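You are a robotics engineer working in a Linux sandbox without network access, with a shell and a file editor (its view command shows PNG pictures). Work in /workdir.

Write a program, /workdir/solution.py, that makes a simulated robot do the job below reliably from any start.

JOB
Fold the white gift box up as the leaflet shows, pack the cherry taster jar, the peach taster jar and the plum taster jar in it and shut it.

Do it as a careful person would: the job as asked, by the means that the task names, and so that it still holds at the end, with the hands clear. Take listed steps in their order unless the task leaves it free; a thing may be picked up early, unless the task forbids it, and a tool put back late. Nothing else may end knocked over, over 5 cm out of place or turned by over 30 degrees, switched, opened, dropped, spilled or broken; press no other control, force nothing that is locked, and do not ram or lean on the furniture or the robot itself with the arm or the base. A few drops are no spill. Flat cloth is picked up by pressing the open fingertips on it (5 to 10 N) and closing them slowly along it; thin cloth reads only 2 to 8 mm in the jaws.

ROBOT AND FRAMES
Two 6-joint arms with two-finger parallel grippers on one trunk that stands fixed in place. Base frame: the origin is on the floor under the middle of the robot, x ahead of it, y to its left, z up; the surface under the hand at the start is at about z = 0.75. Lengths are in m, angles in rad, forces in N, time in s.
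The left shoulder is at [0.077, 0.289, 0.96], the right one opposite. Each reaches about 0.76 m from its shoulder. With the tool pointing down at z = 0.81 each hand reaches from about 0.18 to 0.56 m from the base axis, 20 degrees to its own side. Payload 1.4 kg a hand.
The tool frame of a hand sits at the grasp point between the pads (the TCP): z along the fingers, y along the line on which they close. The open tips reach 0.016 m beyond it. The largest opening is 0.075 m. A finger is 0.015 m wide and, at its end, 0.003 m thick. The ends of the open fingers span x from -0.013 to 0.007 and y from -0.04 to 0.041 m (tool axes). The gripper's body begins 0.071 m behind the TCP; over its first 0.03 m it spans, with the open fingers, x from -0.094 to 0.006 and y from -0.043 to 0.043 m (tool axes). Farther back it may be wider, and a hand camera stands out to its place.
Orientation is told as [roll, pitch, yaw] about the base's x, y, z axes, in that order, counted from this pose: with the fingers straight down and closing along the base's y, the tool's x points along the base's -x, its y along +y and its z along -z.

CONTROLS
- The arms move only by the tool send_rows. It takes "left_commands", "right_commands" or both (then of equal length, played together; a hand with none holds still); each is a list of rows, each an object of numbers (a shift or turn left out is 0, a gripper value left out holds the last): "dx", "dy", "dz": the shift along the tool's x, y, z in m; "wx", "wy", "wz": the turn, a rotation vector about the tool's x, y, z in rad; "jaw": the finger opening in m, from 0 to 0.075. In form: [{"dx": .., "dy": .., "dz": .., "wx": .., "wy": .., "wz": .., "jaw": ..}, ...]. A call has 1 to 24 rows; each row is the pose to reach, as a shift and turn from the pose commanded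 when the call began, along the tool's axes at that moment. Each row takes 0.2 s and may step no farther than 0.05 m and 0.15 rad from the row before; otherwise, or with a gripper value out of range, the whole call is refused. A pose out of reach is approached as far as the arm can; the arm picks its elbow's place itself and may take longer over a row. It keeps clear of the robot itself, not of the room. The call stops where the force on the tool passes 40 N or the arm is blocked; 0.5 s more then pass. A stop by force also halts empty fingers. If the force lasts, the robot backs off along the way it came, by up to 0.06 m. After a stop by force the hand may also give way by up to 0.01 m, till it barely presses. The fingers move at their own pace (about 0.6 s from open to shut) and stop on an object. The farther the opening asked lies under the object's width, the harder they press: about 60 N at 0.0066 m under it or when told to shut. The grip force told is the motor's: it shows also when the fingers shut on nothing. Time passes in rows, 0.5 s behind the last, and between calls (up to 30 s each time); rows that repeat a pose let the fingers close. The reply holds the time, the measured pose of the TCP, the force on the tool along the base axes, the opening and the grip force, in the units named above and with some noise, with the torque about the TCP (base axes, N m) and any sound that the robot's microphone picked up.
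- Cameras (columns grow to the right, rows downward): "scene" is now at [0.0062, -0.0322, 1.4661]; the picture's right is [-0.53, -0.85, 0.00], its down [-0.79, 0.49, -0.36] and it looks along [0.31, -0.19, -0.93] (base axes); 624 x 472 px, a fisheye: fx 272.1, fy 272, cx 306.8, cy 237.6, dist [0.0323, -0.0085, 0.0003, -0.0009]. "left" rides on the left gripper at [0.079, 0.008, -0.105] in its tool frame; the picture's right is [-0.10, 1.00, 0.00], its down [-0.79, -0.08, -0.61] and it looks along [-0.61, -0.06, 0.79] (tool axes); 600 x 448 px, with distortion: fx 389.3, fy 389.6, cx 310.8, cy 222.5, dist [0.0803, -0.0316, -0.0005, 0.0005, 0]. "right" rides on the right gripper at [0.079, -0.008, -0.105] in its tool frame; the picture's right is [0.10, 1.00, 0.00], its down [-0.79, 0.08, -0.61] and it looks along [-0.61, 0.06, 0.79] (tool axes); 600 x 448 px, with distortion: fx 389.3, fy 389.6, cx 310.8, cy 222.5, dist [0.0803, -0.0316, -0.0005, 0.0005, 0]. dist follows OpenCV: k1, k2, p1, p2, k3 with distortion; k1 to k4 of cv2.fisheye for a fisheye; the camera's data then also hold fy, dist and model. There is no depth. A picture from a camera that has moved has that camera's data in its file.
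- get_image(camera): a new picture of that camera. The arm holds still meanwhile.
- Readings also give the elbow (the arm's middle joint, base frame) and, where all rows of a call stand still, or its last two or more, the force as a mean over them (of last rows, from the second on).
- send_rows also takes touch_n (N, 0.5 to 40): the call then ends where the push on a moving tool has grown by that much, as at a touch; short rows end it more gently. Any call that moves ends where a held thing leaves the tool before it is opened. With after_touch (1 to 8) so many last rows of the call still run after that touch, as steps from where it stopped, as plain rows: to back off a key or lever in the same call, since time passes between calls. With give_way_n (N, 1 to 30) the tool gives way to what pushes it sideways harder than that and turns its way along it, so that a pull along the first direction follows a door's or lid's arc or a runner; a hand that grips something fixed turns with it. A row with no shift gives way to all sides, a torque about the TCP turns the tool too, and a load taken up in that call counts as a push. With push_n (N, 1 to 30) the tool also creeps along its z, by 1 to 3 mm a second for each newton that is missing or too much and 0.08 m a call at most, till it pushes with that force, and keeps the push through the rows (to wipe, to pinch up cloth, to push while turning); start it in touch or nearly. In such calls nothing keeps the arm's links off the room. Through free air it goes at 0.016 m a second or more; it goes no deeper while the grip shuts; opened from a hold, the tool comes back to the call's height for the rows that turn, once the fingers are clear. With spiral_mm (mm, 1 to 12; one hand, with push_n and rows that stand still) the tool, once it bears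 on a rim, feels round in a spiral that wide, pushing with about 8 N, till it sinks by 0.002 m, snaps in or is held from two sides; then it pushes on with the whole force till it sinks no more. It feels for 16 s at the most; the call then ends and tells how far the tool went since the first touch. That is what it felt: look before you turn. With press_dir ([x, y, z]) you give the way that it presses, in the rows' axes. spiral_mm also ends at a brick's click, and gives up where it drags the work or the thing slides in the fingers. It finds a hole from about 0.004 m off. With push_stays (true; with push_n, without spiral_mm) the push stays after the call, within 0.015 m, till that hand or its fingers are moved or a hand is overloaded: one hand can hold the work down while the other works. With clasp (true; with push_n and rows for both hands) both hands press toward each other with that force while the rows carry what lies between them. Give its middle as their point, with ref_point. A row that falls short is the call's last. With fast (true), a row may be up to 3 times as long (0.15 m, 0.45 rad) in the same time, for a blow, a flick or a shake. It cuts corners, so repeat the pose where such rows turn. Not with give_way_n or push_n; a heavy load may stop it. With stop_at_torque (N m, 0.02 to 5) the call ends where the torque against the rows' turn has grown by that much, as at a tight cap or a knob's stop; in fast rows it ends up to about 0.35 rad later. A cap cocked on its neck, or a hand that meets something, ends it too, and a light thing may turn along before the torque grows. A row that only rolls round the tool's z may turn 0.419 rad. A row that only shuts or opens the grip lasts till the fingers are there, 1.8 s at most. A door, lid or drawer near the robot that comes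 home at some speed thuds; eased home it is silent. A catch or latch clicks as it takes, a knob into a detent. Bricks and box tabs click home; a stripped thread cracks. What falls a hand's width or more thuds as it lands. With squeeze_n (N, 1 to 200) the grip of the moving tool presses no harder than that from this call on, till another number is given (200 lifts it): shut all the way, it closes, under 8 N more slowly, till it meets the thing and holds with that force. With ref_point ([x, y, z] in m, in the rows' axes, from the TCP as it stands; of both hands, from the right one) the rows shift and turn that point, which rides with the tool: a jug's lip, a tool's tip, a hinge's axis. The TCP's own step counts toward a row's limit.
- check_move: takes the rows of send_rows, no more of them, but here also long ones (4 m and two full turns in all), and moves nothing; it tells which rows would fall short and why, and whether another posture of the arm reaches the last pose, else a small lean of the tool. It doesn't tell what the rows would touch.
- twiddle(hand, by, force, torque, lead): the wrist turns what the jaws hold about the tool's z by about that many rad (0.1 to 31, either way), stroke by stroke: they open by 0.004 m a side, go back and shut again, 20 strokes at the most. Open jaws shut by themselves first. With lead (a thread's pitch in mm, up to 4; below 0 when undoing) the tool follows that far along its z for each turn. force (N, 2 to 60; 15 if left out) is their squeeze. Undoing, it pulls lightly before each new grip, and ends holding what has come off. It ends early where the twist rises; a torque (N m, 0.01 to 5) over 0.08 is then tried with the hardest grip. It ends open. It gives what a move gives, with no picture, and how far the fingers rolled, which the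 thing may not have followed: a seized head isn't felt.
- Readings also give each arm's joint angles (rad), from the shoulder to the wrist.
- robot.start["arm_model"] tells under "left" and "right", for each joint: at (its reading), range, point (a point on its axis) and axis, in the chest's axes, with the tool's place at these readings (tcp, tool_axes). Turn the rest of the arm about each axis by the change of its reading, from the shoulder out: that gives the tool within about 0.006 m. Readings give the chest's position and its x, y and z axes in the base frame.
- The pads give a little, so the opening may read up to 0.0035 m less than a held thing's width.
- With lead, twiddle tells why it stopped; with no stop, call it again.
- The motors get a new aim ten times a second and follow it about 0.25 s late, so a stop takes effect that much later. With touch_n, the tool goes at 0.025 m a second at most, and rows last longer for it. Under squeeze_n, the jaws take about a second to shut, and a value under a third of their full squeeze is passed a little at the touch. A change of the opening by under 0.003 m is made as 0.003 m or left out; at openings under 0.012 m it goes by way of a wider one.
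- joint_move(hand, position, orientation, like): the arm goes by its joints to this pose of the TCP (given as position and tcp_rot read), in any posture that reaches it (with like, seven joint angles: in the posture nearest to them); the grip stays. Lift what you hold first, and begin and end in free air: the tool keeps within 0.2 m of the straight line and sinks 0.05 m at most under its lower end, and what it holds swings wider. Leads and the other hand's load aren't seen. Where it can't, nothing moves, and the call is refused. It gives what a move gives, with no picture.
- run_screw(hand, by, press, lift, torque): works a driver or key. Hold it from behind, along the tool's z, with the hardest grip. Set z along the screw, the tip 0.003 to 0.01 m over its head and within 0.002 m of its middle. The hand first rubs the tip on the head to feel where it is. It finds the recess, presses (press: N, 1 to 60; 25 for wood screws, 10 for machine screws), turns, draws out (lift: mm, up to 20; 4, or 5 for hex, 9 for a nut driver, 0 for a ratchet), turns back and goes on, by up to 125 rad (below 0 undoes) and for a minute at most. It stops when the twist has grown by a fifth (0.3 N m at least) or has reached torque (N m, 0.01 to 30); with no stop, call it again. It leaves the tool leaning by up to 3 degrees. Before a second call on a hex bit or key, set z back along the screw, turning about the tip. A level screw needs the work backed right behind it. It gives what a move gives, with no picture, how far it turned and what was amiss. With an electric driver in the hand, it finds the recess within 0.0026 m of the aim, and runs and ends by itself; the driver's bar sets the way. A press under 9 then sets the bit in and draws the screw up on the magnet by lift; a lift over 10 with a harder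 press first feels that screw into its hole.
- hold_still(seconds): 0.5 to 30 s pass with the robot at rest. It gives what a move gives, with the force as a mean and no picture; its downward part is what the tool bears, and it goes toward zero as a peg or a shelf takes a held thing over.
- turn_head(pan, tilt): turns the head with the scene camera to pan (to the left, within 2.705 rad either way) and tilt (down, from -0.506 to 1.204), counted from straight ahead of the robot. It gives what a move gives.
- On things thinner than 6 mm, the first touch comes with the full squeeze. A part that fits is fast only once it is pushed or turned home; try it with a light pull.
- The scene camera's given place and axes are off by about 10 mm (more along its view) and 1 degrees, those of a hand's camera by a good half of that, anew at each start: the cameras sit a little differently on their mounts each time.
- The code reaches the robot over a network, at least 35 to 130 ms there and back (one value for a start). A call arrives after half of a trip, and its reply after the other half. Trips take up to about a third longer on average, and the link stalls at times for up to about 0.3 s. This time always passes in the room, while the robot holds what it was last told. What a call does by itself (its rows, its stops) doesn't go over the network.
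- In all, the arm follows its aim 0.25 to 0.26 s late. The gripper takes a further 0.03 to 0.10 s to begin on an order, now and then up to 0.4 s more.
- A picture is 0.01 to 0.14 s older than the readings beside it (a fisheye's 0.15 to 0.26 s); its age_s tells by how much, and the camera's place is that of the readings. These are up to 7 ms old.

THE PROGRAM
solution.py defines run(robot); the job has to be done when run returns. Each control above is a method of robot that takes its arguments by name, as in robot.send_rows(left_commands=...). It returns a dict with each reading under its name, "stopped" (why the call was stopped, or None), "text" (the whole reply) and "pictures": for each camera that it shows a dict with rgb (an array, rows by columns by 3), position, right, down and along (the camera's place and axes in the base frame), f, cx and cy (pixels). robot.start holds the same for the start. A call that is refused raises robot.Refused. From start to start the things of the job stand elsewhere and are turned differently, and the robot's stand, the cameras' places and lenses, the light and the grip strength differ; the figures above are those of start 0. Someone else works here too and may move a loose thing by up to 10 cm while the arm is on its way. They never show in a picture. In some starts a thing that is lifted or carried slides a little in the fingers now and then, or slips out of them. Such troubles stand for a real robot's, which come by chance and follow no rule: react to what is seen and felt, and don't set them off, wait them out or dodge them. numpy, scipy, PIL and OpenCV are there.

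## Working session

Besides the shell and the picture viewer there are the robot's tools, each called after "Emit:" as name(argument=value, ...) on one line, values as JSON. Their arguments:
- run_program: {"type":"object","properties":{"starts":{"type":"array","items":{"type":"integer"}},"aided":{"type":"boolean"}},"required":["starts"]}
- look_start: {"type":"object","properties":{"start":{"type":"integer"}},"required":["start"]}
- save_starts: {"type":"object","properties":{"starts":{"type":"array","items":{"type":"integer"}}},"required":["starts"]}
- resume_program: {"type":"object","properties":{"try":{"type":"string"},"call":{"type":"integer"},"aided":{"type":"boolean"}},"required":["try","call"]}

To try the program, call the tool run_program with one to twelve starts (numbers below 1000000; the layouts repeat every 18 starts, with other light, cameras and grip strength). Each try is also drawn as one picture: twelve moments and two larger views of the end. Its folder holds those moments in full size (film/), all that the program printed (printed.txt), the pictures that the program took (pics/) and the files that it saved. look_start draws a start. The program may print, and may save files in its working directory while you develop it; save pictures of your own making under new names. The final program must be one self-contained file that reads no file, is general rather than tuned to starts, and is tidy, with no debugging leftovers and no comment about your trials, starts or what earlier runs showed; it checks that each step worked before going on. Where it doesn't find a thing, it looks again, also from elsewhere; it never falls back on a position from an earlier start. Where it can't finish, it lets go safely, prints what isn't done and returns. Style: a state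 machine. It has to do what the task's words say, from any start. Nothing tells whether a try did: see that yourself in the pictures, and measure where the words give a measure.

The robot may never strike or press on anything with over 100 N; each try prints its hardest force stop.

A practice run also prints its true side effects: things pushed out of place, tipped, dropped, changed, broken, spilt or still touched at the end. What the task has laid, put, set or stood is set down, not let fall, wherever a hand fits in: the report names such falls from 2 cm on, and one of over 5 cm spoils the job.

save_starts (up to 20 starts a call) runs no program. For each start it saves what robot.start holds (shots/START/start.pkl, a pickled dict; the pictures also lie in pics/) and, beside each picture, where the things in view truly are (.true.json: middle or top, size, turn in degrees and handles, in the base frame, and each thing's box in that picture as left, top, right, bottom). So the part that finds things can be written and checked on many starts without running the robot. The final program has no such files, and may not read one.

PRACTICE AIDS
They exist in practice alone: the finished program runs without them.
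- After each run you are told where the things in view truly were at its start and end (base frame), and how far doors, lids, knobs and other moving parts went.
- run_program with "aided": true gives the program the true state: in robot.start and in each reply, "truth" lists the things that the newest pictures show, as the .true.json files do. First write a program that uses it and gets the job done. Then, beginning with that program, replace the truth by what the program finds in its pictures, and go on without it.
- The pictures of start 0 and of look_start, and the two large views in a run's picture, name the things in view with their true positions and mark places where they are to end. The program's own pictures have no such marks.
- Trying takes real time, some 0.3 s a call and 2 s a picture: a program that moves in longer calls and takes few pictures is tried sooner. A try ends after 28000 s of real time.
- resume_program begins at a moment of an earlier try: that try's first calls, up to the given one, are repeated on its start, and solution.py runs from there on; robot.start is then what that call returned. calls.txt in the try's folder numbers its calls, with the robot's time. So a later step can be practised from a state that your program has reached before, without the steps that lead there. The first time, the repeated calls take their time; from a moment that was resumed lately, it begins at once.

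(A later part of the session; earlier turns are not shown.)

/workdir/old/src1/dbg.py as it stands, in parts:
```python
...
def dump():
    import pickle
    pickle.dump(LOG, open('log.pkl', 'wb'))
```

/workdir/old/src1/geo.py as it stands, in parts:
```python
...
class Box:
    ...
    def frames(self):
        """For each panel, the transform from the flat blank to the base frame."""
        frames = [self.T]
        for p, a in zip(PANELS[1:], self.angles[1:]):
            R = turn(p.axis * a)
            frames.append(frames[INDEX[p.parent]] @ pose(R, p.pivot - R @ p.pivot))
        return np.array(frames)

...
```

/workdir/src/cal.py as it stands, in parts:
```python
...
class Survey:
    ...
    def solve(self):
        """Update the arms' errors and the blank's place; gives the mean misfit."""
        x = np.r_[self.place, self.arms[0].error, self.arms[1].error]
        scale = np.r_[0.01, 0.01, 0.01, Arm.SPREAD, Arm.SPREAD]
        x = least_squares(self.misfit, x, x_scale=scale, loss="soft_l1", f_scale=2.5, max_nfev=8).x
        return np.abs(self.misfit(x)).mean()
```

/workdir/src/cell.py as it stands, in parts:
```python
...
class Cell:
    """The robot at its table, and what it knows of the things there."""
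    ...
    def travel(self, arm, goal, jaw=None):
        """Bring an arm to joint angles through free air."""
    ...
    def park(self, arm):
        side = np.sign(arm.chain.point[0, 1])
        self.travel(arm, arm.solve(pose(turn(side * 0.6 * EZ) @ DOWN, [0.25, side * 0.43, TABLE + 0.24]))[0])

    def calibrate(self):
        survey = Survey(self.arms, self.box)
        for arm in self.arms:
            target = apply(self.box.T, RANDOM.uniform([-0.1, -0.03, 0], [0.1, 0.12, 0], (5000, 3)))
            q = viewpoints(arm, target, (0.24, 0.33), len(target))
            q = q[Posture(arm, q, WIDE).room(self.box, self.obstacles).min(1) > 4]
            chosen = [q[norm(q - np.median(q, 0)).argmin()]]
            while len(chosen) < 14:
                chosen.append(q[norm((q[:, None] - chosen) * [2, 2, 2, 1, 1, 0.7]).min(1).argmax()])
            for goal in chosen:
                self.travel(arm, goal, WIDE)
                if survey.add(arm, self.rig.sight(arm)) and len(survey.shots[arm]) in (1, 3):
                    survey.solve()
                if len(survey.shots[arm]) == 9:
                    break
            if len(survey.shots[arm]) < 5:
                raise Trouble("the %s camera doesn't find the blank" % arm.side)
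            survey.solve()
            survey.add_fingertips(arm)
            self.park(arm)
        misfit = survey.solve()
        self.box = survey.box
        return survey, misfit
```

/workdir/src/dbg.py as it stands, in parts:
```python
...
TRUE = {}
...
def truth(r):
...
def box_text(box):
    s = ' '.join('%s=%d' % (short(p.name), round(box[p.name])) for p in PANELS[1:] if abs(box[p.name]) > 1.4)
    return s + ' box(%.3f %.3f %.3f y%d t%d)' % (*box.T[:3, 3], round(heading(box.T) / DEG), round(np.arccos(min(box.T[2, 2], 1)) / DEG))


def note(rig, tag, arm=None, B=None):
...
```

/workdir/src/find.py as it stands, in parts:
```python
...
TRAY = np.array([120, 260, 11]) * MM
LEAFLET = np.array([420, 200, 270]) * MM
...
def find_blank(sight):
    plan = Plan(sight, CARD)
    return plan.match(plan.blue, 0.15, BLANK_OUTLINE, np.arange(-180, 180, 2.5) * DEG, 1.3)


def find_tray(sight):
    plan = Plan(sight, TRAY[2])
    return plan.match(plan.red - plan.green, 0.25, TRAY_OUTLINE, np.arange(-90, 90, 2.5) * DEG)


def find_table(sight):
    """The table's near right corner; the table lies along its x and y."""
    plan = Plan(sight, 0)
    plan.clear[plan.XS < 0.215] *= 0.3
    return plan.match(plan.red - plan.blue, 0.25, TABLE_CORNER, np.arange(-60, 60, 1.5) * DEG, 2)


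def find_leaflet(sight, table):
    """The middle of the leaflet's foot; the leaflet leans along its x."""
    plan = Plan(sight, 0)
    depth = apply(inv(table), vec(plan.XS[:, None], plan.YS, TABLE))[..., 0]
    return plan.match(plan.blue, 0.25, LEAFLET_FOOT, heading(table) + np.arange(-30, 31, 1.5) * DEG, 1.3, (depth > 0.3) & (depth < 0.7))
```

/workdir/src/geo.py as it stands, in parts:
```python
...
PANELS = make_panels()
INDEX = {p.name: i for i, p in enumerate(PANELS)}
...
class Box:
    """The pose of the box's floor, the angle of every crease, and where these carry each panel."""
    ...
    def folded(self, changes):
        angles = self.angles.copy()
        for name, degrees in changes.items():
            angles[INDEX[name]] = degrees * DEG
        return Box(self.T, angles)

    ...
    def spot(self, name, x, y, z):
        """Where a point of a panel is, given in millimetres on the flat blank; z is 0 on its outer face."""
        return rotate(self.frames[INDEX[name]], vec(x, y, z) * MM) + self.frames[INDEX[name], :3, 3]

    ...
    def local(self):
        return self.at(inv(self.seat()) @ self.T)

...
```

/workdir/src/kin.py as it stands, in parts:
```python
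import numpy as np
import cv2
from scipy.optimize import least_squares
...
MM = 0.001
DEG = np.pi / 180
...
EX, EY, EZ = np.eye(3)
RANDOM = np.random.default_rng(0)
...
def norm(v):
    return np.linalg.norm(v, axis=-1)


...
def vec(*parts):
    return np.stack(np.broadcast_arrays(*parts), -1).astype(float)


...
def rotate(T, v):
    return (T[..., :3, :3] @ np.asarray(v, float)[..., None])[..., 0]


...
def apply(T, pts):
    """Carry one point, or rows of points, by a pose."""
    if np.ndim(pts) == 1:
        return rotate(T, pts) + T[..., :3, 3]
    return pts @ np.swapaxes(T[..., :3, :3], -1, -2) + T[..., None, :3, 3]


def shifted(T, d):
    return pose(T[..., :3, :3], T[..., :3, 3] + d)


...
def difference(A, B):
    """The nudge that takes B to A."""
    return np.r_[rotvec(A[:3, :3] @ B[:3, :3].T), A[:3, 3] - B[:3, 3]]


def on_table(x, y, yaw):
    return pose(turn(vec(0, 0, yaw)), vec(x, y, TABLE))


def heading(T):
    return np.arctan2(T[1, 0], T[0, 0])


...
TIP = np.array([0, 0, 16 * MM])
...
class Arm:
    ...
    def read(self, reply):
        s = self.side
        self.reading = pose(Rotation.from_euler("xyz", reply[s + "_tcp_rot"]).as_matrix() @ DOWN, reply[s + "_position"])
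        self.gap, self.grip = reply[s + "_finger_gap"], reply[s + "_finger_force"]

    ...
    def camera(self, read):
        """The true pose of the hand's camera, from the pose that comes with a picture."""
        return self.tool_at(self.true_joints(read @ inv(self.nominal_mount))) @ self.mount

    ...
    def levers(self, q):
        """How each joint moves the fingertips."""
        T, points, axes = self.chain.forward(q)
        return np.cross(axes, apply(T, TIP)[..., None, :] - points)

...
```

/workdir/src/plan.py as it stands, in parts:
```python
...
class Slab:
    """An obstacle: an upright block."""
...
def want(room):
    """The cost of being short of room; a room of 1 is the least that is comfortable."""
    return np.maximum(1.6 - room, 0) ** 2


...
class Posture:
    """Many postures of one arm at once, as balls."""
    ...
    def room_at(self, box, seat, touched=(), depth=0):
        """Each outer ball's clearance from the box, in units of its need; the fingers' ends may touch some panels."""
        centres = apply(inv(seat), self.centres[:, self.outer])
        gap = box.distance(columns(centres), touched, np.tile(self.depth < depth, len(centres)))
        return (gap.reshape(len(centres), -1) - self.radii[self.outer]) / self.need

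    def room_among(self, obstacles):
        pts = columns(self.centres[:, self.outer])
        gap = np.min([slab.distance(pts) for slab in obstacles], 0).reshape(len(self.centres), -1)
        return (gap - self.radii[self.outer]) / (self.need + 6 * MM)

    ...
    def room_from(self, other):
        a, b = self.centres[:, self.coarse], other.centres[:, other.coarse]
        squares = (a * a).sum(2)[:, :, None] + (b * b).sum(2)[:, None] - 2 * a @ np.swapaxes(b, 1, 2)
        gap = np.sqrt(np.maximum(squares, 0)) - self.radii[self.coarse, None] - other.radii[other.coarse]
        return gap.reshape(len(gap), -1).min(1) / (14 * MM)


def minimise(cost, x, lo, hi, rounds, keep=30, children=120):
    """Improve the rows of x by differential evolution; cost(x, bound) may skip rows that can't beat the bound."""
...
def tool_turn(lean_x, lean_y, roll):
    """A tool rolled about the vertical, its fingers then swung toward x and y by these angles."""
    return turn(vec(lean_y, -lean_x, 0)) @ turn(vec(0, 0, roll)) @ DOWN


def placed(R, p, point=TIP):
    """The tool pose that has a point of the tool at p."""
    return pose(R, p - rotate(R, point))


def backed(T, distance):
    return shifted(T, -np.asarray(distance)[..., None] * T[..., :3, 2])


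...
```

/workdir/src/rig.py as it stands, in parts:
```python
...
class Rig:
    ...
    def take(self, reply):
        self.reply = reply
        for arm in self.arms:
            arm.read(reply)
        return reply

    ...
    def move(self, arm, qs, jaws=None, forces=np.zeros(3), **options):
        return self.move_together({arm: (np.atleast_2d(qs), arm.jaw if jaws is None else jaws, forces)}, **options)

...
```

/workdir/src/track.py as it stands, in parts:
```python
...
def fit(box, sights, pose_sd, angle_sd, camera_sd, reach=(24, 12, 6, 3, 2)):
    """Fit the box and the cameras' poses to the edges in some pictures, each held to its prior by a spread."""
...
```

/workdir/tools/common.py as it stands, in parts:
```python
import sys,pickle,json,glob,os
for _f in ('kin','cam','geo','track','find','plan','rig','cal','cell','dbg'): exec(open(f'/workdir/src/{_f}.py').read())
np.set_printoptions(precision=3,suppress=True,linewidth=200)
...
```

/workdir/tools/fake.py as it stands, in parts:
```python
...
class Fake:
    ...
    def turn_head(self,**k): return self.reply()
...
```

```bash
cd /workdir && cat > src/step.py <<'E'


# ---------------------------------------------------------------- planning a step for one or two hands

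class Key:
    """A pose of a hand in the frame of the box's seat, for many candidate plans at once."""

    def __init__(self, T, jaw, box, force=np.zeros(3), touched=(), depth=30 * MM, speed=0.1, rest=0):
        self.T, self.jaw, self.box, self.touched, self.depth, self.speed, self.rest = T, jaw, box, touched, depth, speed, rest
        self.force = np.broadcast_to(force, T.shape[:-2] + (3,))


class Job:
    """What the hands do in one step, the holding hand first, and the search for the details of their motions."""

    def __init__(self, cell, *motions):
        self.cell, self.motions = cell, motions
        self.lo, self.hi = np.array([b for m in motions for b in m.bounds], float).T
        self.cuts = np.cumsum([len(m.bounds) for m in motions])

    def keys(self, x):
        return [m.keys(*part) for m, part in zip(self.motions, np.split(x.T, self.cuts))]

    def reach(self, arms, seats, all_keys):
        """The joint angles and their aims at all keys, what their nearness to limits costs, and the least leeway."""
        joints, cost, least = [], 0, np.inf
        for arm, keys in zip(arms, all_keys):
            q, leeway = arm.solve(seats @ np.array([key.T for key in keys]))
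            give = arm.give(q, rotate(seats, np.array([key.force for key in keys])))
            lag = norm((arm.levers(q) * give[..., None]).sum(-2))
            leeway = np.min([leeway, arm.leeway(q + give), 10 * (72 * MM - lag)], 0)
            jumps = np.maximum(abs(np.diff(q, axis=0)) - 0.8, 0).sum((0, 2))
            cost = cost + want(leeway / 0.1).sum(0) + 10 * jumps
            least = np.minimum(least, leeway.min(0) - jumps / 10)
            joints.append(np.array([q, q + give]))
        return joints, cost, least / 0.05

    def rooms(self, arms, seats, all_keys, joints):
        rooms, held = [], None
        for arm, keys, (qs, aims) in zip(arms, all_keys, joints):
            for i, key in enumerate(keys):
                if i + 1 < len(keys) and keys[i + 1].T is key.T and keys[i + 1].jaw >= key.jaw:
                    continue
                posture = Posture(arm, qs[i], key.jaw)
                aimed = Posture(arm, aims[i], key.jaw) if abs(key.force).max() > 6 else posture
                rooms += [posture.room_at(key.box, seats, key.touched, key.depth), posture.room_among(self.cell.obstacles)]
                if held:
                    rooms += [np.minimum(posture.room_from(held[0]), aimed.room_from(held[1]))[:, None],
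                              held[0].room_at(key.box, seats, held[2].touched, held[2].depth)]
            held = posture, aimed, key
        return np.concatenate(rooms, 1)

    def judge(self, arms, x, bound):
        """The cost of candidate plans, each with the seat's x, y and yaw at its end, and how much room they leave."""
        seats = on_table(*x[:, -3:].T)
        joints, cost, least = self.reach(arms, seats, self.keys(x))
        cost += sum(m.cost(*part) for m, part in zip(self.motions, np.split(x.T, self.cuts))) + self.cell.seat_cost(seats)
        live = np.flatnonzero((cost < bound) & (least > -2))[:300]
        cost += 3000
        if len(live):
            room = self.rooms(arms, seats[live], self.keys(x[live]), [q[:, :, live] for q in joints])
            cost[live] += np.minimum(want(room).sum(1), 2900) - 3000
            least[live] = np.minimum(least[live], room.min(1))
        return cost, least

    def search(self, arms, roam=0.0, rounds=40):
        """The best plan found for these arms, with the box where it is or up to a distance away."""
        seat = self.cell.box.seat()
        here, span = np.r_[seat[:2, 3], heading(seat)], roam * np.array([1, 1, 10])
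        lo, hi = np.r_[self.lo, here - span], np.r_[self.hi, here + span]
        x = RANDOM.uniform(lo, hi, (2000, len(lo)))
        x = minimise(lambda x, bound: self.judge(arms, x, bound)[0], x, lo, hi, rounds)[0]
        cost, least = self.judge(arms, x[None], np.inf)
        return Choice(self, arms, x, cost[0], least[0])


class Choice:
    """A job with its details settled."""

    def __init__(self, job, arms, x, cost, room):
        self.job, self.arms, self.x, self.cost, self.room = job, arms, x, cost, room
        self.seat, self.keys = on_table(*x[-3:]), job.keys(x)
E
cat > src/motions.py <<'E'


# ---------------------------------------------------------------- motions of one hand at the box

LEAN, ROLL = (-1.0, 1.0), (-4.0, 4.0)
TURN = [LEAN, LEAN, ROLL]
HOVER = 6 * MM


class Press:
    """The shut fingertips hold a panel down on the table."""

    def __init__(self, box, panel, xs, ys, force):
        self.now, self.box, self.panel, self.force = box.local(), box.flat(panel), panel, force
        self.bounds = [xs, ys] + TURN

    def keys(self, x, y, *turned):
        R = tool_turn(*turned)
        T = placed(R, self.box.spot(self.panel, x, y, HOVER / MM))
        return [Key(backed(placed(R, self.now.spot(self.panel, x, y, HOVER / MM)), 35 * MM), 0, self.now),
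                Key(T, 0, self.box, speed=0.07), Key(T, 0, self.box, self.force, rest=1)]

    def cost(self, x, y, lean_x, lean_y, roll):
        return 2 * (lean_x ** 2 + lean_y ** 2)


class Pry:
    """A finger's pad pushes against the front wall's cut edge and lifts it by friction, turning it about a crease."""
    JAW = 40 * MM

    def __init__(self, box, crease, push, angle):
        self.box, self.crease, self.push, self.angle = box, crease, push, angle
        self.bounds = [(-78, 78), (-0.4, 0.4), (-1, 1)]

    def keys(self, x, lean_x, flip):
        R, pad = tool_turn(lean_x, 10 * DEG, np.pi * (flip < 0)), vec(0, -np.sign(flip) * self.JAW / 2, TIP[2])
        base = "floor" if self.crease == "front" else "back"
        lifted = lambda a: self.box.folded({self.crease: a}).flat(base)
        at = lambda a, beyond: placed(R, lifted(a).spot("front", x, -112.4 - beyond, 0) + HOVER * EZ, pad)
        flat, touched = lifted(0), ("front",)
        keys = [Key(shifted(at(0, 10), 30 * MM * EZ), self.JAW, flat), Key(at(0, 10), self.JAW, flat, -3 * EZ, speed=0.05, rest=1)]
        for a in np.linspace(0, self.angle, 4):
            force = rotate(lifted(a).frames[INDEX["front"]], [0, self.push, 0 if a else -4.5])
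            keys.append(Key(at(a, 0), self.JAW, lifted(a), force, touched, speed=0.03, rest=1))
        return keys + [Key(at(a, 15), self.JAW, lifted(a), speed=0.06), Key(shifted(at(a, 15), 30 * MM * EZ), self.JAW, lifted(a))]

    def cost(self, x, lean_x, flip):
        return 20 * lean_x ** 2 + want(abs(x) / 16) * 10


class Sweep:
    """The shut fingertips push on a panel's outer face and turn it about a crease."""

    def __init__(self, box, panel, crease, xs, ys, angle, push, press, touched=()):
        self.box, self.panel, self.crease, self.push, self.press = box.flat(), panel, crease, push, press
        first = max(box[crease], 30)
        self.angles = np.linspace(first, angle, int((angle - first) / 36) + 2)
        self.touched = (panel, crease) + touched
        self.bounds = [xs, ys] * 2 + TURN * 2

    def keys(self, *p):
        k = INDEX[self.panel]
        start, end = np.r_[p[:2], p[4:7]], np.r_[p[2:4], p[7:]]
        keys = []
        for a, t in zip(self.angles, np.linspace(0, 1, len(self.angles))):
            x, y, *turned = start + t * (end - start)
            box = self.box.folded({self.crease: a})
            T = placed(tool_turn(*turned), box.spot(self.panel, x, y, -4))
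            keys.append(Key(T, 0, box, box.frames[k, :3, 2] * self.push, self.touched, speed=0.08))
        keys += [Key(T, 0, box, box.frames[k, :3, 2] * self.press, self.touched, rest=5),
                 Key(backed(T, 20 * MM), 0, box, touched=self.touched), Key(backed(T, 75 * MM), 0, box)]
        return self.entry(start) + keys

    def entry(self, start):
        x, y, *turned = start
        R, panel, F = tool_turn(*turned), PANELS[INDEX[self.panel]], self.box.frames[INDEX[self.panel]]
        low = lambda p: np.concatenate([p[..., :2], np.maximum(p[..., 2:], HOVER)], -1)
        inside = low(self.box.spot(self.panel, x, y, -10))
        if self.box[self.crease] > 60:
            return [Key(backed(placed(R, inside), 40 * MM), 0, self.box), Key(placed(R, inside), 0, self.box)]
        beyond = (panel.outline @ panel.out[:2]).max() - vec(x, y, 0) @ panel.out * MM + 10 * MM
        outside = low(self.box.spot(self.panel, x, y, -10) + beyond[..., None] * rotate(F, panel.out))
        return [Key(shifted(placed(R, outside), 35 * MM * EZ), 0, self.box),
                Key(placed(R, outside), 0, self.box, -2.5 * EZ * (outside[..., 2:] <= HOVER), speed=0.06, rest=1),
                Key(placed(R, inside), 0, self.box.folded({self.crease: max(self.box[self.crease], 30)}),
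                    -2 * EZ * (inside[..., 2:] <= HOVER), self.touched, speed=0.05)]

    def cost(self, *p):
        out = rotate(self.box.frames[INDEX[self.panel]], PANELS[INDEX[self.panel]].out)
        under = -tool_turn(*p[4:7])[..., 2] @ out
        return 10 * want(under / 0.42) * (self.box[self.crease] < 60) + 0.3 * sum((a - b) ** 2 for a, b in zip(p[4:7], p[7:]))
E
python3 - <<'E'
s=open('src/cell.py').read()
s=s.replace('''    def calibrate(self):''','''    def seat_cost(self, seats):
        return 0

    def play(self, arm, keys, seat):
        """Take a hand through some keys; tells whether it got through."""
        for speed, group in groupby(keys, lambda key: key.speed if not key.rest else (key.speed, id(key))):
            group = list(group)
            qs = arm.solve(seat @ np.array([key.T for key in group]))[0]
            forces = rotate(seat, np.array([key.force for key in group]))
            done = self.rig.move(arm, qs, [key.jaw for key in group], forces, speed=group[0].speed, rest=group[0].rest)
            if VERBOSE: note(self.rig, 'key %d' % keys.index(group[-1]), arm, seat)
            if not done:
                return False
        return True

    def begin(self, arm, keys, seat):
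        self.travel(arm, arm.solve(seat @ keys[0].T)[0], keys[0].jaw)
        return self.play(arm, keys[1:], seat)

    def choose(self, job, roam=0.0):
        choices = [job.search(arms, roam) for arms in (self.arms, self.arms[::-1])]
        if VERBOSE: print('  plans', ['%.1f room %.2f' % (c.cost, c.room) for c in choices], min(choices, key=lambda c: c.cost).x)
        return min(choices, key=lambda c: c.cost)

    def survey_table(self):
        """Find the blank, the tray, the table's edges and the leaflet in a picture of the scene camera."""
        sight = self.rig.sight()
        table = find_table(sight)[1]
        (share, blank), tray, foot = find_blank(sight), find_tray(sight)[1], find_leaflet(sight, table)[1]
        self.table = table
        self.things = [Slab(*tray[:2, 3], heading(tray), *TRAY[:2], 45 * MM),
                       Slab(*apply(foot, [LEAFLET[1] / 2, 0, 0])[:2], heading(foot), *LEAFLET[[1, 0, 2]])]
        return sight, Box(blank)

    def align_scene(self):
        sight = self.rig.sight()
        result = fit(self.box, [sight], np.zeros(6), np.zeros(len(PANELS)), [np.repeat([0.02, 0.015], 3)], (12, 8, 4, 3, 2))
        self.rig.scene_error = difference(result.cameras[0], sight.view.T)
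        return result

    def calibrate(self):''')
open('src/cell.py','w').write(s)
s=open('src/kin.py').read()
s=s.replace("import numpy as np\n","from itertools import groupby\n\nimport numpy as np\n",1)
open('src/kin.py','w').write(s)
s=open('src/dbg.py').read()
s+='''

VERBOSE = True
import pickle, base64, zlib, time


class Counted:
    def __init__(self, robot, start=None, n=0):
        self.robot, self.n, self.start, self.Refused = robot, n, start or robot.start, robot.Refused

    def __getattr__(self, name):
        f = getattr(self.robot, name)
        def call(**k):
            self.n += 1
            r = f(**k)
            truth(r)
            return r
        return call


def checkpoint(c, **more):
    start = {k: v for k, v in c.rig.robot.start.items() if k in ('arm_model', 'chest axes', 'chest position') or k.startswith(('left_', 'right_'))}
    start['pictures'] = {k: dict(v, rgb=np.zeros((1, 1, 3), np.uint8)) for k, v in c.rig.robot.start['pictures'].items()}
    d = dict(start=start, n=c.rig.robot.n, arms=[(a.error, a.aim, a.jaw, a.reading, a.gap) for a in c.arms], scene=c.rig.scene_error, box=(c.box.T, c.box.angles),
             things=[(s.seat, s.half, s.top) for s in c.things], table=c.table, true=dict(TRUE), more=more)
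    pickle.dump(d, open('cp%d.pkl' % d['n'], 'wb'))
    print('checkpoint', d['n'])


def restore(robot, d, cls=None):
    if isinstance(d, str):
        d = pickle.loads(zlib.decompress(base64.b64decode(d)))
    c = (cls or Cell)(Counted(robot, d['start'], d['n']))
    for a, v in zip(c.arms, d['arms']):
        a.error, a.aim, a.jaw, a.reading, a.gap = v
    c.rig.scene_error, c.box, c.table = d['scene'], Box(*d['box']), d['table']
    c.things = [Slab(*seat[:2, 3], heading(seat), *(2 * half), top) for seat, half, top in d['things']]
    c.rig.reply = robot.start
    TRUE.update(d['true'])
    c.more = d['more']
    return c
'''
open('src/dbg.py','w').write(s)
E
sed -i "s/'rig','cal'/'rig','step','motions','cal'/" tools/common.py
cat > mk.sh <<'E'
#!/bin/bash
# mk.sh experiment.py [checkpoint.pkl]
cd /workdir; cat src/kin.py src/cam.py src/geo.py src/track.py src/find.py src/plan.py src/rig.py src/step.py src/motions.py src/cal.py src/cell.py src/dbg.py $1 > solution.py
[ -n "$2" ] && python3 -c "
import sys,zlib,base64
print('BLOB=%r'%base64.b64encode(zlib.compress(open('$2','rb').read())).decode())" >> solution.py
python3 -m py_compile solution.py
E
cat > exp/e15.py <<'E'
def run(robot):
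    c=Cell(Counted(robot)); rig=c.rig; L,R=c.arms
    truth(robot.start)
    rig.take(rig.robot.turn_head(pan=0.15,tilt=1.2))
    for a in (R,L): c.park(a)
    s,c.box=c.survey_table()
    print(box_text(c.box))
    survey,misfit=c.calibrate()
    r=c.align_scene()
    print('misfit %.2f'%misfit,box_text(c.box),[len(v) for v in survey.shots.values()],len(survey.tips),'cpu %.0f'%time.process_time(),rig.scene_error,r.share)
    s,b=c.survey_table(); print(box_text(b))
    checkpoint(c)
E
./mk.sh exp/e15.py
```

```text
(no output)
```

Emit:
run_program(starts=[2,4], aided=true)

```text
start 2: the program ran to its end; ended at 108 s after 50 calls; force stops 0; side effects: none; picture: runs/024_start2/film.png
truly, at the start (base frame, m): white gift box middle [0.389, 0.171, 0.751], turned -64.0 degrees; cherry taster jar middle [0.385, -0.25, 0.773], turned -68.0 degrees; white gift box inside top [0.393, 0.173, 0.753], turned -64.0 degrees; peach taster jar middle [0.459, -0.22, 0.773], turned -68.0 degrees; plum taster jar middle [0.533, -0.189, 0.773], turned -68.0 degrees; white gift box front wall middle [0.315, 0.136, 0.751], turned to 0.0 degrees (shut 90.0, open 0.0); white gift box right front ear middle [0.365, 0.035, 0.751], turned to -0.0 degrees (shut 90.0, open 0.0); white gift box left front ear middle [0.267, 0.238, 0.751], turned to -0.0 degrees (shut 90.0, open 0.0); white gift box right outer wall middle [0.443, 0.06, 0.751], turned to -0.0 degrees (shut 90.0, open 0.0); white gift box left outer wall middle [0.335, 0.283, 0.751], turned to -0.0 degrees (shut 90.0, open 0.0); white gift box back wall middle [0.463, 0.207, 0.751], turned to -0.0 degrees (shut 90.0, open 0.0); white gift box right wall top middle [0.458, 0.029, 0.751],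 turned to -0.0 degrees (shut 90.0, open 0.0); white gift box left wall top middle [0.32, 0.313, 0.751], turned to -0.0 degrees (shut 90.0, open 0.0); white gift box right back ear middle [0.51, 0.105, 0.751], turned to 0.0 degrees (shut 90.0, open 0.0); white gift box right inner wall middle [0.472, 0.0, 0.751], turned to -0.0 degrees (shut 90.0, open 0.0); white gift box left back ear middle [0.412, 0.308, 0.751], turned to 0.0 degrees (shut 90.0, open 0.0)
truly, at the end (base frame, m): white gift box middle [0.389, 0.171, 0.751], turned -64.0 degrees; cherry taster jar middle [0.385, -0.25, 0.773], turned -68.0 degrees; white gift box inside top [0.393, 0.173, 0.753], turned -64.0 degrees; peach taster jar middle [0.459, -0.22, 0.773], turned -68.0 degrees; plum taster jar middle [0.533, -0.189, 0.773], turned -68.0 degrees; white gift box left inner wall middle [0.306, 0.343, 0.751], turned to -0.0 degrees (shut 90.0, open 0.0); white gift box left wall top middle [0.32, 0.313, 0.751], turned to -0.0 degrees (shut 90.0, open 0.0); white gift box left outer wall middle [0.335, 0.283, 0.751], turned to -0.0 degrees (shut 90.0, open 0.0); white gift box left front ear middle [0.267, 0.238, 0.751], turned to -0.0 degrees (shut 90.0, open 0.0); white gift box left back ear middle [0.412, 0.308, 0.751], turned to 0.0 degrees (shut 90.0, open 0.0); white gift box left lid wing middle [0.49, 0.336, 0.751], turned to 0.0 degrees (shut 90.0, open 0.0); taster jar tray middle [0.459, -0.22, 0.755], turned -68.0 degrees; white gift box front wall middle [0.315, 0.136, 0.751], turned to 0.0 degrees (shut 90.0, open 0.0); white gift box back wall middle [0.463, 0.207, 0.751], turned to -0.0 degrees (shut 90.0, open 0.0); white gift box lid middle [0.535, 0.242, 0.751], turned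 to -0.0 degrees (shut 90.0, open 0.0); white gift box tuck flap middle [0.604, 0.275, 0.751], turned to -0.0 degrees (shut 90.0, open 0.0)
truly, parts that move: white gift box front wall turns from 90 (shut) to 0 (open) degrees: 0 at the start, 0 to 0 on the way, 0 at the end; white gift box right front ear turns from 90 (shut) to 0 (open) degrees: -0 at the start, -0 to -0 on the way, -0 at the end; white gift box left front ear turns from 90 (shut) to 0 (open) degrees: -0 at the start, -0 to -0 on the way, -0 at the end; white gift box right outer wall turns from 90 (shut) to 0 (open) degrees: -0 at the start, -0 to -0 on the way, -0 at the end; white gift box left outer wall turns from 90 (shut) to 0 (open) degrees: -0 at the start, -0 to -0 on the way, -0 at the end; white gift box back wall turns from 90 (shut) to 0 (open) degrees: -0 at the start, -0 to -0 on the way, -0 at the end; white gift box right wall top turns from 90 (shut) to 0 (open) degrees: -0 at the start, -0 to -0 on the way, -0 at the end; white gift box left wall top turns from 90 (shut) to 0 (open) degrees: -0 at the start, -0 to -0 on the way, -0 at the end
 box(0.390 0.176 0.750 y-65 t0)
misfit 0.80  box(0.381 0.168 0.750 y-65 t0) [9, 9] 2 cpu 17 [-0.007  0.005  0.02   0.004 -0.007 -0.006] 0.9073033707865169
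 box(0.382 0.168 0.750 y-65 t0)
checkpoint 50

start 4: the program ran to its end; ended at 132 s after 55 calls; force stops 0; side effects: none; picture: runs/024_start4/film.png
truly, at the start (base frame, m): white gift box middle [0.408, 0.2, 0.751], turned -83.0 degrees; cherry taster jar middle [0.442, -0.189, 0.773], turned 154.0 degrees; white gift box inside top [0.412, 0.201, 0.753], turned -83.0 degrees; peach taster jar middle [0.408, -0.261, 0.773], turned 154.0 degrees; plum taster jar middle [0.373, -0.333, 0.773], turned 154.0 degrees; white gift box right front ear middle [0.342, 0.079, 0.751], turned to -0.0 degrees (shut 90.0, open 0.0); white gift box front wall middle [0.327, 0.19, 0.751], turned to 0.0 degrees (shut 90.0, open 0.0); white gift box right outer wall middle [0.423, 0.077, 0.751], turned to -0.0 degrees (shut 90.0, open 0.0); white gift box right wall top middle [0.427, 0.044, 0.751], turned to -0.0 degrees (shut 90.0, open 0.0); taster jar tray middle [0.408, -0.261, 0.755], turned 154.0 degrees; white gift box right inner wall middle [0.431, 0.011, 0.751], turned to -0.0 degrees (shut 90.0, open 0.0); white gift box left front ear middle [0.314, 0.302, 0.751], turned to -0.0 degrees (shut 90.0, open 0.0); white gift box right back ear middle [0.502, 0.099, 0.751], turned to 0.0 degrees (shut 90.0, open 0.0); white gift box back wall middle [0.49, 0.21, 0.751], turned to -0.0 degrees (shut 90.0, open 0.0); white gift box left outer wall middle [0.393, 0.323, 0.751], turned to -0.0 degrees (shut 90.0, open 0.0); white gift box left wall top middle [0.389, 0.357, 0.751], turned to -0.0 degrees (shut 90.0, open 0.0)
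truly, at the end (base frame, m): white gift box middle [0.408, 0.2, 0.751], turned -83.0 degrees; cherry taster jar middle [0.442, -0.189, 0.773], turned 154.0 degrees; white gift box inside top [0.412, 0.201, 0.753], turned -83.0 degrees; peach taster jar middle [0.408, -0.261, 0.773], turned 154.0 degrees; plum taster jar middle [0.373, -0.333, 0.773], turned 154.0 degrees; white gift box left inner wall middle [0.385, 0.39, 0.751], turned to -0.0 degrees (shut 90.0, open 0.0); white gift box left front ear middle [0.314, 0.302, 0.751], turned to -0.0 degrees (shut 90.0, open 0.0); white gift box left wall top middle [0.389, 0.357, 0.751], turned to -0.0 degrees (shut 90.0, open 0.0); white gift box left outer wall middle [0.393, 0.323, 0.751], turned to -0.0 degrees (shut 90.0, open 0.0); taster jar tray middle [0.408, -0.261, 0.755], turned 154.0 degrees; white gift box left back ear middle [0.474, 0.322, 0.751], turned to 0.0 degrees (shut 90.0, open 0.0); white gift box front wall middle [0.327, 0.19, 0.751], turned to 0.0 degrees (shut 90.0, open 0.0); white gift box left lid wing middle [0.557, 0.324, 0.751], turned to 0.0 degrees (shut 90.0, open 0.0); white gift box back wall middle [0.49, 0.21, 0.751], turned to -0.0 degrees (shut 90.0, open 0.0); white gift box right front ear middle [0.342, 0.079, 0.751], turned to -0.0 degrees (shut 90.0, open 0.0); white gift box lid middle [0.569, 0.22, 0.751], turned to -0.0 degrees (shut 90.0, open 0.0)
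truly, parts that move: white gift box right front ear turns from 90 (shut) to 0 (open) degrees: -0 at the start, -0 to -0 on the way, -0 at the end; white gift box front wall turns from 90 (shut) to 0 (open) degrees: 0 at the start, 0 to 0 on the way, 0 at the end; white gift box right outer wall turns from 90 (shut) to 0 (open) degrees: -0 at the start, -0 to -0 on the way, -0 at the end; white gift box right wall top turns from 90 (shut) to 0 (open) degrees: -0 at the start, -0 to -0 on the way, -0 at the end; white gift box right inner wall turns from 90 (shut) to 0 (open) degrees: -0 at the start, -0 to -0 on the way, -0 at the end; white gift box left front ear turns from 90 (shut) to 0 (open) degrees: -0 at the start, -0 to -0 on the way, -0 at the end; white gift box right back ear turns from 90 (shut) to 0 (open) degrees: 0 at the start, 0 to 0 on the way, 0 at the end; white gift box back wall turns from 90 (shut) to 0 (open) degrees: -0 at the start, -0 to -0 on the way, -0 at the end
 box(0.402 0.200 0.750 y-82 t0)
misfit 0.75  box(0.405 0.201 0.750 y-83 t0) [9, 9] 2 cpu 17 [-0.005 -0.023  0.009 -0.001  0.004 -0.024] 0.8707865168539326
 box(0.406 0.200 0.750 y-82 t0)
checkpoint 55
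```

```bash
cd /workdir && ls runs/024_start*/ && cat >> tools/common.py <<'E'
exec(open('/workdir/tools/fake.py').read())
def cell_from(f,cls=None):
    d=pickle.load(open(f,'rb')); fk=Fake(0)
    for k,v in zip(('left','right'),d['arms']): fk.T[k]=v[3]; fk.gap[k]=v[4]
    return restore(fk,d,cls)
E
cat > tools/t7.py <<'E'
exec(open('/workdir/tools/common.py').read())
for f in ('runs/024_start2/cp50.pkl','runs/024_start4/cp55.pkl'):
    c=cell_from(f); b=c.box
    for name,job in (('B pry',Job(c,Press(b,'back',(-80,80),(60,100),vec(0,-3,-20)),Pry(b,'back',11,25*DEG/DEG))),
        ('F pry',Job(c,Press(b,'floor',(-80,80),(-30,10),vec(0,-5,-24)),Pry(b,'front',14,36))),
        ('F sweep',Job(c,Press(b,'floor',(-80,80),(-20,10),vec(0,0,-18)),Sweep(b.folded({'front':15}),'front','front',(-80,80),(-102,-92),100,4,4))),
        ('F crease',Job(c,Press(b,'floor',(-80,80),(15,45),vec(0,0,-18)),Sweep(b.folded({'front':50}),'front','front',(-80,80),(-102,-92),172,4,9)))):
        t0=time.time(); print(name); c.choose(job); print('  %.1fs'%(time.time()-t0))
E
python3 tools/t7.py
```

```text
runs/024_start2/:
calls.txt
cp50.pkl
film
film.png
pics
printed.txt
solution.py

runs/024_start4/:
calls.txt
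cp55.pkl
film
film.png
pics
printed.txt
solution.py
B pry
  plans ['4.3 room 0.97', '3092.5 room -13.47'] [-80.     73.978   0.     -0.002   0.578  51.19    0.272  -0.86    0.381   0.168  -1.127]
  7.2s
F pry
  plans ['19.2 room -0.97', '3042.2 room -7.89'] [-48.969  10.      0.09   -0.332   0.853  62.693   0.4    -0.08    0.381   0.168  -1.127]
  6.7s
F sweep
  plans ['0.8 room 0.96', '12.0 room -1.62'] [  4.984 -12.653   0.03   -0.023   0.667  69.636 -98.596  67.815 -99.847  -0.047   0.422   2.961  -0.54    0.424   3.044   0.381   0.168  -1.127]
  8.3s
F crease
  plans ['0.0 room 1.58', '3016.8 room -4.46'] [ -80.      36.563   -0.001   -0.001    2.324   19.773 -101.767   56.796 -102.      -0.564    0.237    1.64    -0.524    0.239    1.649    0.381    0.168   -1.127]
  6.5s
B pry
  plans ['4.4 room 0.20', '3104.1 room -14.48'] [-79.995  60.027   0.001  -0.017   1.406  78.     -0.027  -0.846   0.405   0.201  -1.447]
  5.4s
F pry
  plans ['3021.4 room -2.70', '3072.1 room -10.40'] [-79.952 -30.     -0.003  -0.03    1.498  78.      0.042  -0.377   0.405   0.201  -1.447]
  3.0s
F sweep
  plans ['1.0 room 0.88', '3013.6 room -3.85'] [-30.47  -13.6     0.022  -0.03    0.574  50.154 -98.183  45.973 -98.423  -0.055   0.414  -3.44   -0.667   0.265  -3.087   0.405   0.201  -1.447]
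  4.5s
F crease
  plans ['0.0 room 1.58', '3027.6 room -5.88'] [ -67.181   31.767    0.002   -0.001    1.236   58.803  -98.508   75.013 -101.839   -0.096    0.621    2.726   -0.062    0.628    2.714    0.405    0.201   -1.447]
  6.2s
```

```bash
cd /workdir && cat > exp/e16.py <<'E'
def run(robot):
    c=restore(robot,BLOB); rig=c.rig; b=c.box; seat=b.seat()
    for name,job in (('B pry',Job(c,Press(b,'back',(-80,80),(60,100),vec(0,-3,-20)),Pry(b,'back',11,27))),
        ('F pry',Job(c,Press(b,'floor',(-85,85),(-30,20),vec(0,-5,-24)),Pry(b,'front',14,36)))):
        print(name)
        ch=c.choose(job); H,W=ch.arms
        c.begin(H,ch.keys[0],seat); c.begin(W,ch.keys[1],seat)
        c.play(H,ch.keys[0][-2::-1],seat)
        rig.sight(); note(rig,'after')
E
./mk.sh exp/e16.py runs/024_start2/cp50.pkl
```

```text
(no output)
```

Emit:
resume_program(try="024_start2", call=50, aided=true)

```text
start 2: the program ran to its end; ended at 170 s after 28 calls; force stops 0; side effects: none; picture: runs/025_start2/film.png
truly, at the start (base frame, m): white gift box middle [0.389, 0.171, 0.751], turned -64.0 degrees; cherry taster jar middle [0.385, -0.25, 0.773], turned -68.0 degrees; white gift box inside top [0.393, 0.173, 0.753], turned -64.0 degrees; peach taster jar middle [0.459, -0.22, 0.773], turned -68.0 degrees; plum taster jar middle [0.533, -0.189, 0.773], turned -68.0 degrees; white gift box front wall middle [0.315, 0.136, 0.751], turned to 0.0 degrees (shut 90.0, open 0.0); white gift box right front ear middle [0.365, 0.035, 0.751], turned to -0.0 degrees (shut 90.0, open 0.0); white gift box left front ear middle [0.267, 0.238, 0.751], turned to -0.0 degrees (shut 90.0, open 0.0); white gift box right outer wall middle [0.443, 0.06, 0.751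], turned to -0.0 degrees (shut 90.0, open 0.0); white gift box left outer wall middle [0.335, 0.283, 0.751], turned to -0.0 degrees (shut 90.0, open 0.0); white gift box back wall middle [0.463, 0.207, 0.751], turned to -0.0 degrees (shut 90.0, open 0.0); white gift box right wall top middle [0.458, 0.029, 0.751], turned to -0.0 degrees (shut 90.0, open 0.0); white gift box left wall top middle [0.32, 0.313, 0.751], turned to -0.0 degrees (shut 90.0, open 0.0); white gift box right back ear middle [0.51, 0.105, 0.751], turned to 0.0 degrees (shut 90.0, open 0.0); white gift box right inner wall middle [0.472, 0.0, 0.751], turned to -0.0 degrees (shut 90.0, open 0.0); white gift box left back ear middle [0.412, 0.308, 0.751], turned to 0.0 degrees (shut 90.0, open 0.0)
truly, at the end (base frame, m): white gift box middle [0.416, 0.176, 0.752], turned -48.0 degrees; cherry taster jar middle [0.385, -0.25, 0.773], turned -68.0 degrees; white gift box inside top [0.419, 0.179, 0.753], turned -48.0 degrees; peach taster jar middle [0.459, -0.22, 0.773], turned -68.0 degrees; plum taster jar middle [0.533, -0.189, 0.773], turned -68.0 degrees; white gift box left outer wall middle [0.333, 0.269, 0.752], turned to -0.0 degrees (shut 90.0, open 0.0); white gift box left back ear middle [0.401, 0.314, 0.752], turned to 0.1 degrees (shut 90.0, open 0.0); white gift box left wall top middle [0.311, 0.294, 0.752], turned to 0.0 degrees (shut 90.0, open 0.0); white gift box left inner wall middle [0.289, 0.318, 0.752], turned to -0.0 degrees (shut 90.0, open 0.0); white gift box front wall middle [0.355, 0.122, 0.752], turned to -0.0 degrees (shut 90.0, open 0.0); white gift box left front ear middle [0.281, 0.206, 0.752], turned to 0.0 degrees (shut 90.0, open 0.0); white gift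 box back wall middle [0.477, 0.231, 0.752], turned to 0.0 degrees (shut 90.0, open 0.0); white gift box right front ear middle [0.431, 0.039, 0.752], turned to 0.0 degrees (shut 90.0, open 0.0); white gift box left lid wing middle [0.467, 0.363, 0.752], turned to 0.1 degrees (shut 90.0, open 0.0); white gift box lid middle [0.537, 0.285, 0.752], turned to -0.0 degrees (shut 90.0, open 0.0); white gift box right outer wall middle [0.499, 0.084, 0.752], turned to 0.0 degrees (shut 90.0, open 0.0)
truly, parts that move: white gift box front wall turns from 90 (shut) to 0 (open) degrees: 0 at the start, 0 to 2.8 on the way, -0 at the end; white gift box right front ear turns from 90 (shut) to 0 (open) degrees: -0 at the start, -0 to -0 on the way, 0 at the end; white gift box left front ear turns from 90 (shut) to 0 (open) degrees: -0 at the start, -0 to -0 on the way, 0 at the end; white gift box right outer wall turns from 90 (shut) to 0 (open) degrees: -0 at the start, -0 to -0 on the way, 0 at the end; white gift box left outer wall turns from 90 (shut) to 0 (open) degrees: -0 at the start, -0 to 1.4 on the way, -0 at the end; white gift box back wall turns from 90 (shut) to 0 (open) degrees: -0 at the start, -0 to 7.4 on the way, 0 at the end; white gift box right wall top turns from 90 (shut) to 0 (open) degrees: -0 at the start, -0 to -0 on the way, -0 at the end; white gift box left wall top turns from 90 (shut) to 0 (open) degrees: -0 at the start, -0 to -0 on the way, 0 at the end
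room -13.46'] [-74.886  76.049  -0.      0.001   0.582  53.471   0.259  -0.755   0.381   0.168  -1.127]
119.5 key 0 l tip [-74  77   8] push [-0.1  0.1 -1.3] gap 0.0 |  box(0.389 0.171 0.751 y-64 t0) 
120.9 key 1 l tip [-73  71  -1] push [  0.5  -0.9 -16.3] gap 0.0 |  box(0.389 0.171 0.752 y-64 t0) 
127.7 key 0 r tip [  52 -105    4] push [ 0.2  0.4 -1.8] gap 40.4 |  box(0.389 0.171 0.752 y-64 t0) 
131.2 key 1 r tip [ 61 -72   7] push [-1.9  6.8 -1.4] gap 40.8 |  box(0.400 0.171 0.752 y-58 t0) 
133.2 key 2 r tip [ 64 -66  33] push [-2.6  5.1  2.1] gap 40.8 | F=3 B=7 box(0.404 0.172 0.758 y-56 t7) 
134.6 key 3 r tip [ 44 -33  67] push [0.2 0.8 0.5] gap 40.4 |  box(0.404 0.171 0.752 y-56 t0) 
136.1 key 4 r tip [ 42 -24  87] push [ 0.3  0.6 -1. ] gap 40.4 |  box(0.404 0.171 0.752 y-56 t0) 
138.0 key 5 r tip [ 54 -88  90] push [-0.3  0.  -0.2] gap 40.4 |  box(0.404 0.171 0.752 y-56 t0) 
139.0 key 6 r tip [ 54 -88 119] push [-0.3 -0.  -0.1] gap 40.4 |  box(0.404 0.171 0.752 y-56 t0) 
140.4 key 0 l tip [-79  74   5] push [0.3 0.1 0.9] gap 0.0 |  box(0.404 0.171 0.752 y-56 t0) 
141.4 key 1 l tip [-77  74  38] push [ 0.2 -0.   1.3] gap 0.0 |  box(0.404 0.171 0.752 y-56 t0) 
141.4 after  |  box(0.404 0.171 0.752 y-56 t0) 
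F pry
  plans ['16.7 room -1.18', '3040.6 room -7.60'] [-85.     20.      0.173  -0.089   1.286  78.      0.4    -0.734   0.381   0.168  -1.127]
151.7 key 0 l tip [-86  21   9] push [ 0.6 -0.2 -1.7] gap 0.0 |  box(0.404 0.171 0.752 y-56 t0) 
153.1 key 1 l tip [-91  14  -2] push [  0.   -2.2 -18.6] gap 0.0 |  box(0.404 0.171 0.752 y-56 t0) 
156.8 key 0 r tip [  75 -104    6] push [ 0.4  0.5 -2.4] gap 40.4 |  box(0.404 0.171 0.752 y-56 t0) 
160.6 key 1 r tip [ 61 -22  23] push [0.2 0.3 0.1] gap 40.4 |  box(0.416 0.176 0.752 y-48 t0) 
162.0 key 2 r tip [ 64 -22  38] push [0.  0.1 0.4] gap 40.4 |  box(0.416 0.176 0.752 y-48 t0) 
163.2 key 3 r tip [ 62 -25  38] push [ 0.  -0.3  0.2] gap 40.4 |  box(0.416 0.176 0.752 y-48 t0) 
164.4 key 4 r tip [ 60 -29  36] push [ 0.2 -0.2 -0.2] gap 40.4 |  box(0.416 0.176 0.752 y-48 t0) 
166.2 key 5 r tip [ 78 -93  52] push [-0.3 -0.2  0.4] gap 40.4 |  box(0.416 0.176 0.752 y-48 t0) 
167.4 key 6 r tip [ 80 -93  80] push [-0.8 -0.4  1.3] gap 40.4 |  box(0.416 0.176 0.752 y-48 t0) 
169.0 key 0 l tip [-88  16   4] push [-0.   0.2  1.6] gap 0.0 |  box(0.416 0.176 0.752 y-48 t0) 
170.0 key 1 l tip [-92  22  38] push [-0.2  0.   1.6] gap 0.0 |  box(0.416 0.176 0.752 y-48 t0) 
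170.0 after  |  box(0.416 0.176 0.752 y-48 t0)
```

```bash
cd /workdir && python3 - <<'E'
s=open('src/step.py').read()
s=s.replace('''        joints, cost, least = self.reach(arms, seats, self.keys(x))
''','''        keys = self.keys(x)
        joints, cost, least = self.reach(arms, seats, keys)
        cost += self.motions[0].strain(keys[0][-1], sum(keys[1:], []))
''')
open('src/step.py','w').write(s)
s=open('src/motions.py').read()
s=s.replace('''        return 2 * (lean_x ** 2 + lean_y ** 2)
''','''        return 2 * (lean_x ** 2 + lean_y ** 2)

    def strain(self, held, work):
        """What it costs that the other hand's push tends to spin the box about this hold."""
        twist = [abs(np.cross(apply(key.T, TIP) - apply(held.T, TIP), key.force)[..., 2]) for key in work]
        return 5 * (np.max(twist, 0) / (12 * MM * norm(self.force))) ** 2
''')
open('src/motions.py','w').write(s)
E
python3 tools/t7.py
```

```text
B pry
  plans ['7.6 room 0.38', '3092.5 room -13.48'] [32.019 60.02  -0.048 -0.082  2.4   37.238  0.19  -0.429  0.381  0.168 -1.127]
  6.0s
F pry
  plans ['28.1 room -1.68', '3043.4 room -7.89'] [43.024  9.932 -0.021 -0.324  2.497 56.325  0.331 -0.696  0.381  0.168 -1.127]
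  6.6s
F sweep
  plans ['0.9 room 0.94', '26.6 room -1.51'] [  51.175    9.983    0.03    -0.043    0.439   61.007 -100.142   50.287  -95.839   -0.036    0.421    2.874   -0.363    0.645    2.793    0.381    0.168   -1.127]
  8.7s
F crease
  plans ['0.2 room 1.42', '3016.8 room -4.52'] [   9.812   42.553   -0.006   -0.044   -3.579   10.498 -101.326   10.529  -93.355   -0.267    0.221    3.318   -0.148    0.469    3.184    0.381    0.168   -1.127]
  6.4s
B pry
  plans ['15.2 room -1.03', '3104.1 room -14.33'] [69.866 60.    -0.012 -0.166 -3.664 77.459 -0.273 -1.     0.405  0.201 -1.447]
  7.2s
F pry
  plans ['3021.5 room -2.72', '3072.1 room -10.42'] [ 77.309 -30.     -0.064  -0.139   1.251  78.      0.04   -0.331   0.405   0.201  -1.447]
  3.2s
F sweep
  plans ['1.3 room 0.84', '3013.6 room -3.83'] [  35.212   -1.542    0.017   -0.107    0.527   48.179 -100.193   35.268  -94.546   -0.115    0.407    2.928   -0.428    0.601    3.226    0.405    0.201   -1.447]
  5.6s
F crease
  plans ['0.5 room 1.44', '3027.9 room -5.87'] [ 24.194  37.382   0.038  -0.014   0.949  13.644 -96.795  56.997 -95.753  -0.425   0.206  -2.037  -0.118   0.284  -2.009   0.405   0.201  -1.447]
  6.8s
```

```bash
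cd /workdir && sed -i 's/(60,100),vec(0,-3,-20)/(60,100),vec(0,-3,-24)/' exp/e16.py && ./mk.sh exp/e16.py runs/024_start2/cp50.pkl; cat > show.sh <<'E'
#!/bin/bash
cat $(ls -d /workdir/runs/* | tail -1)/printed.txt | cut -c1-${1:-220}
E
chmod +x show.sh
```

```text
(no output)
```

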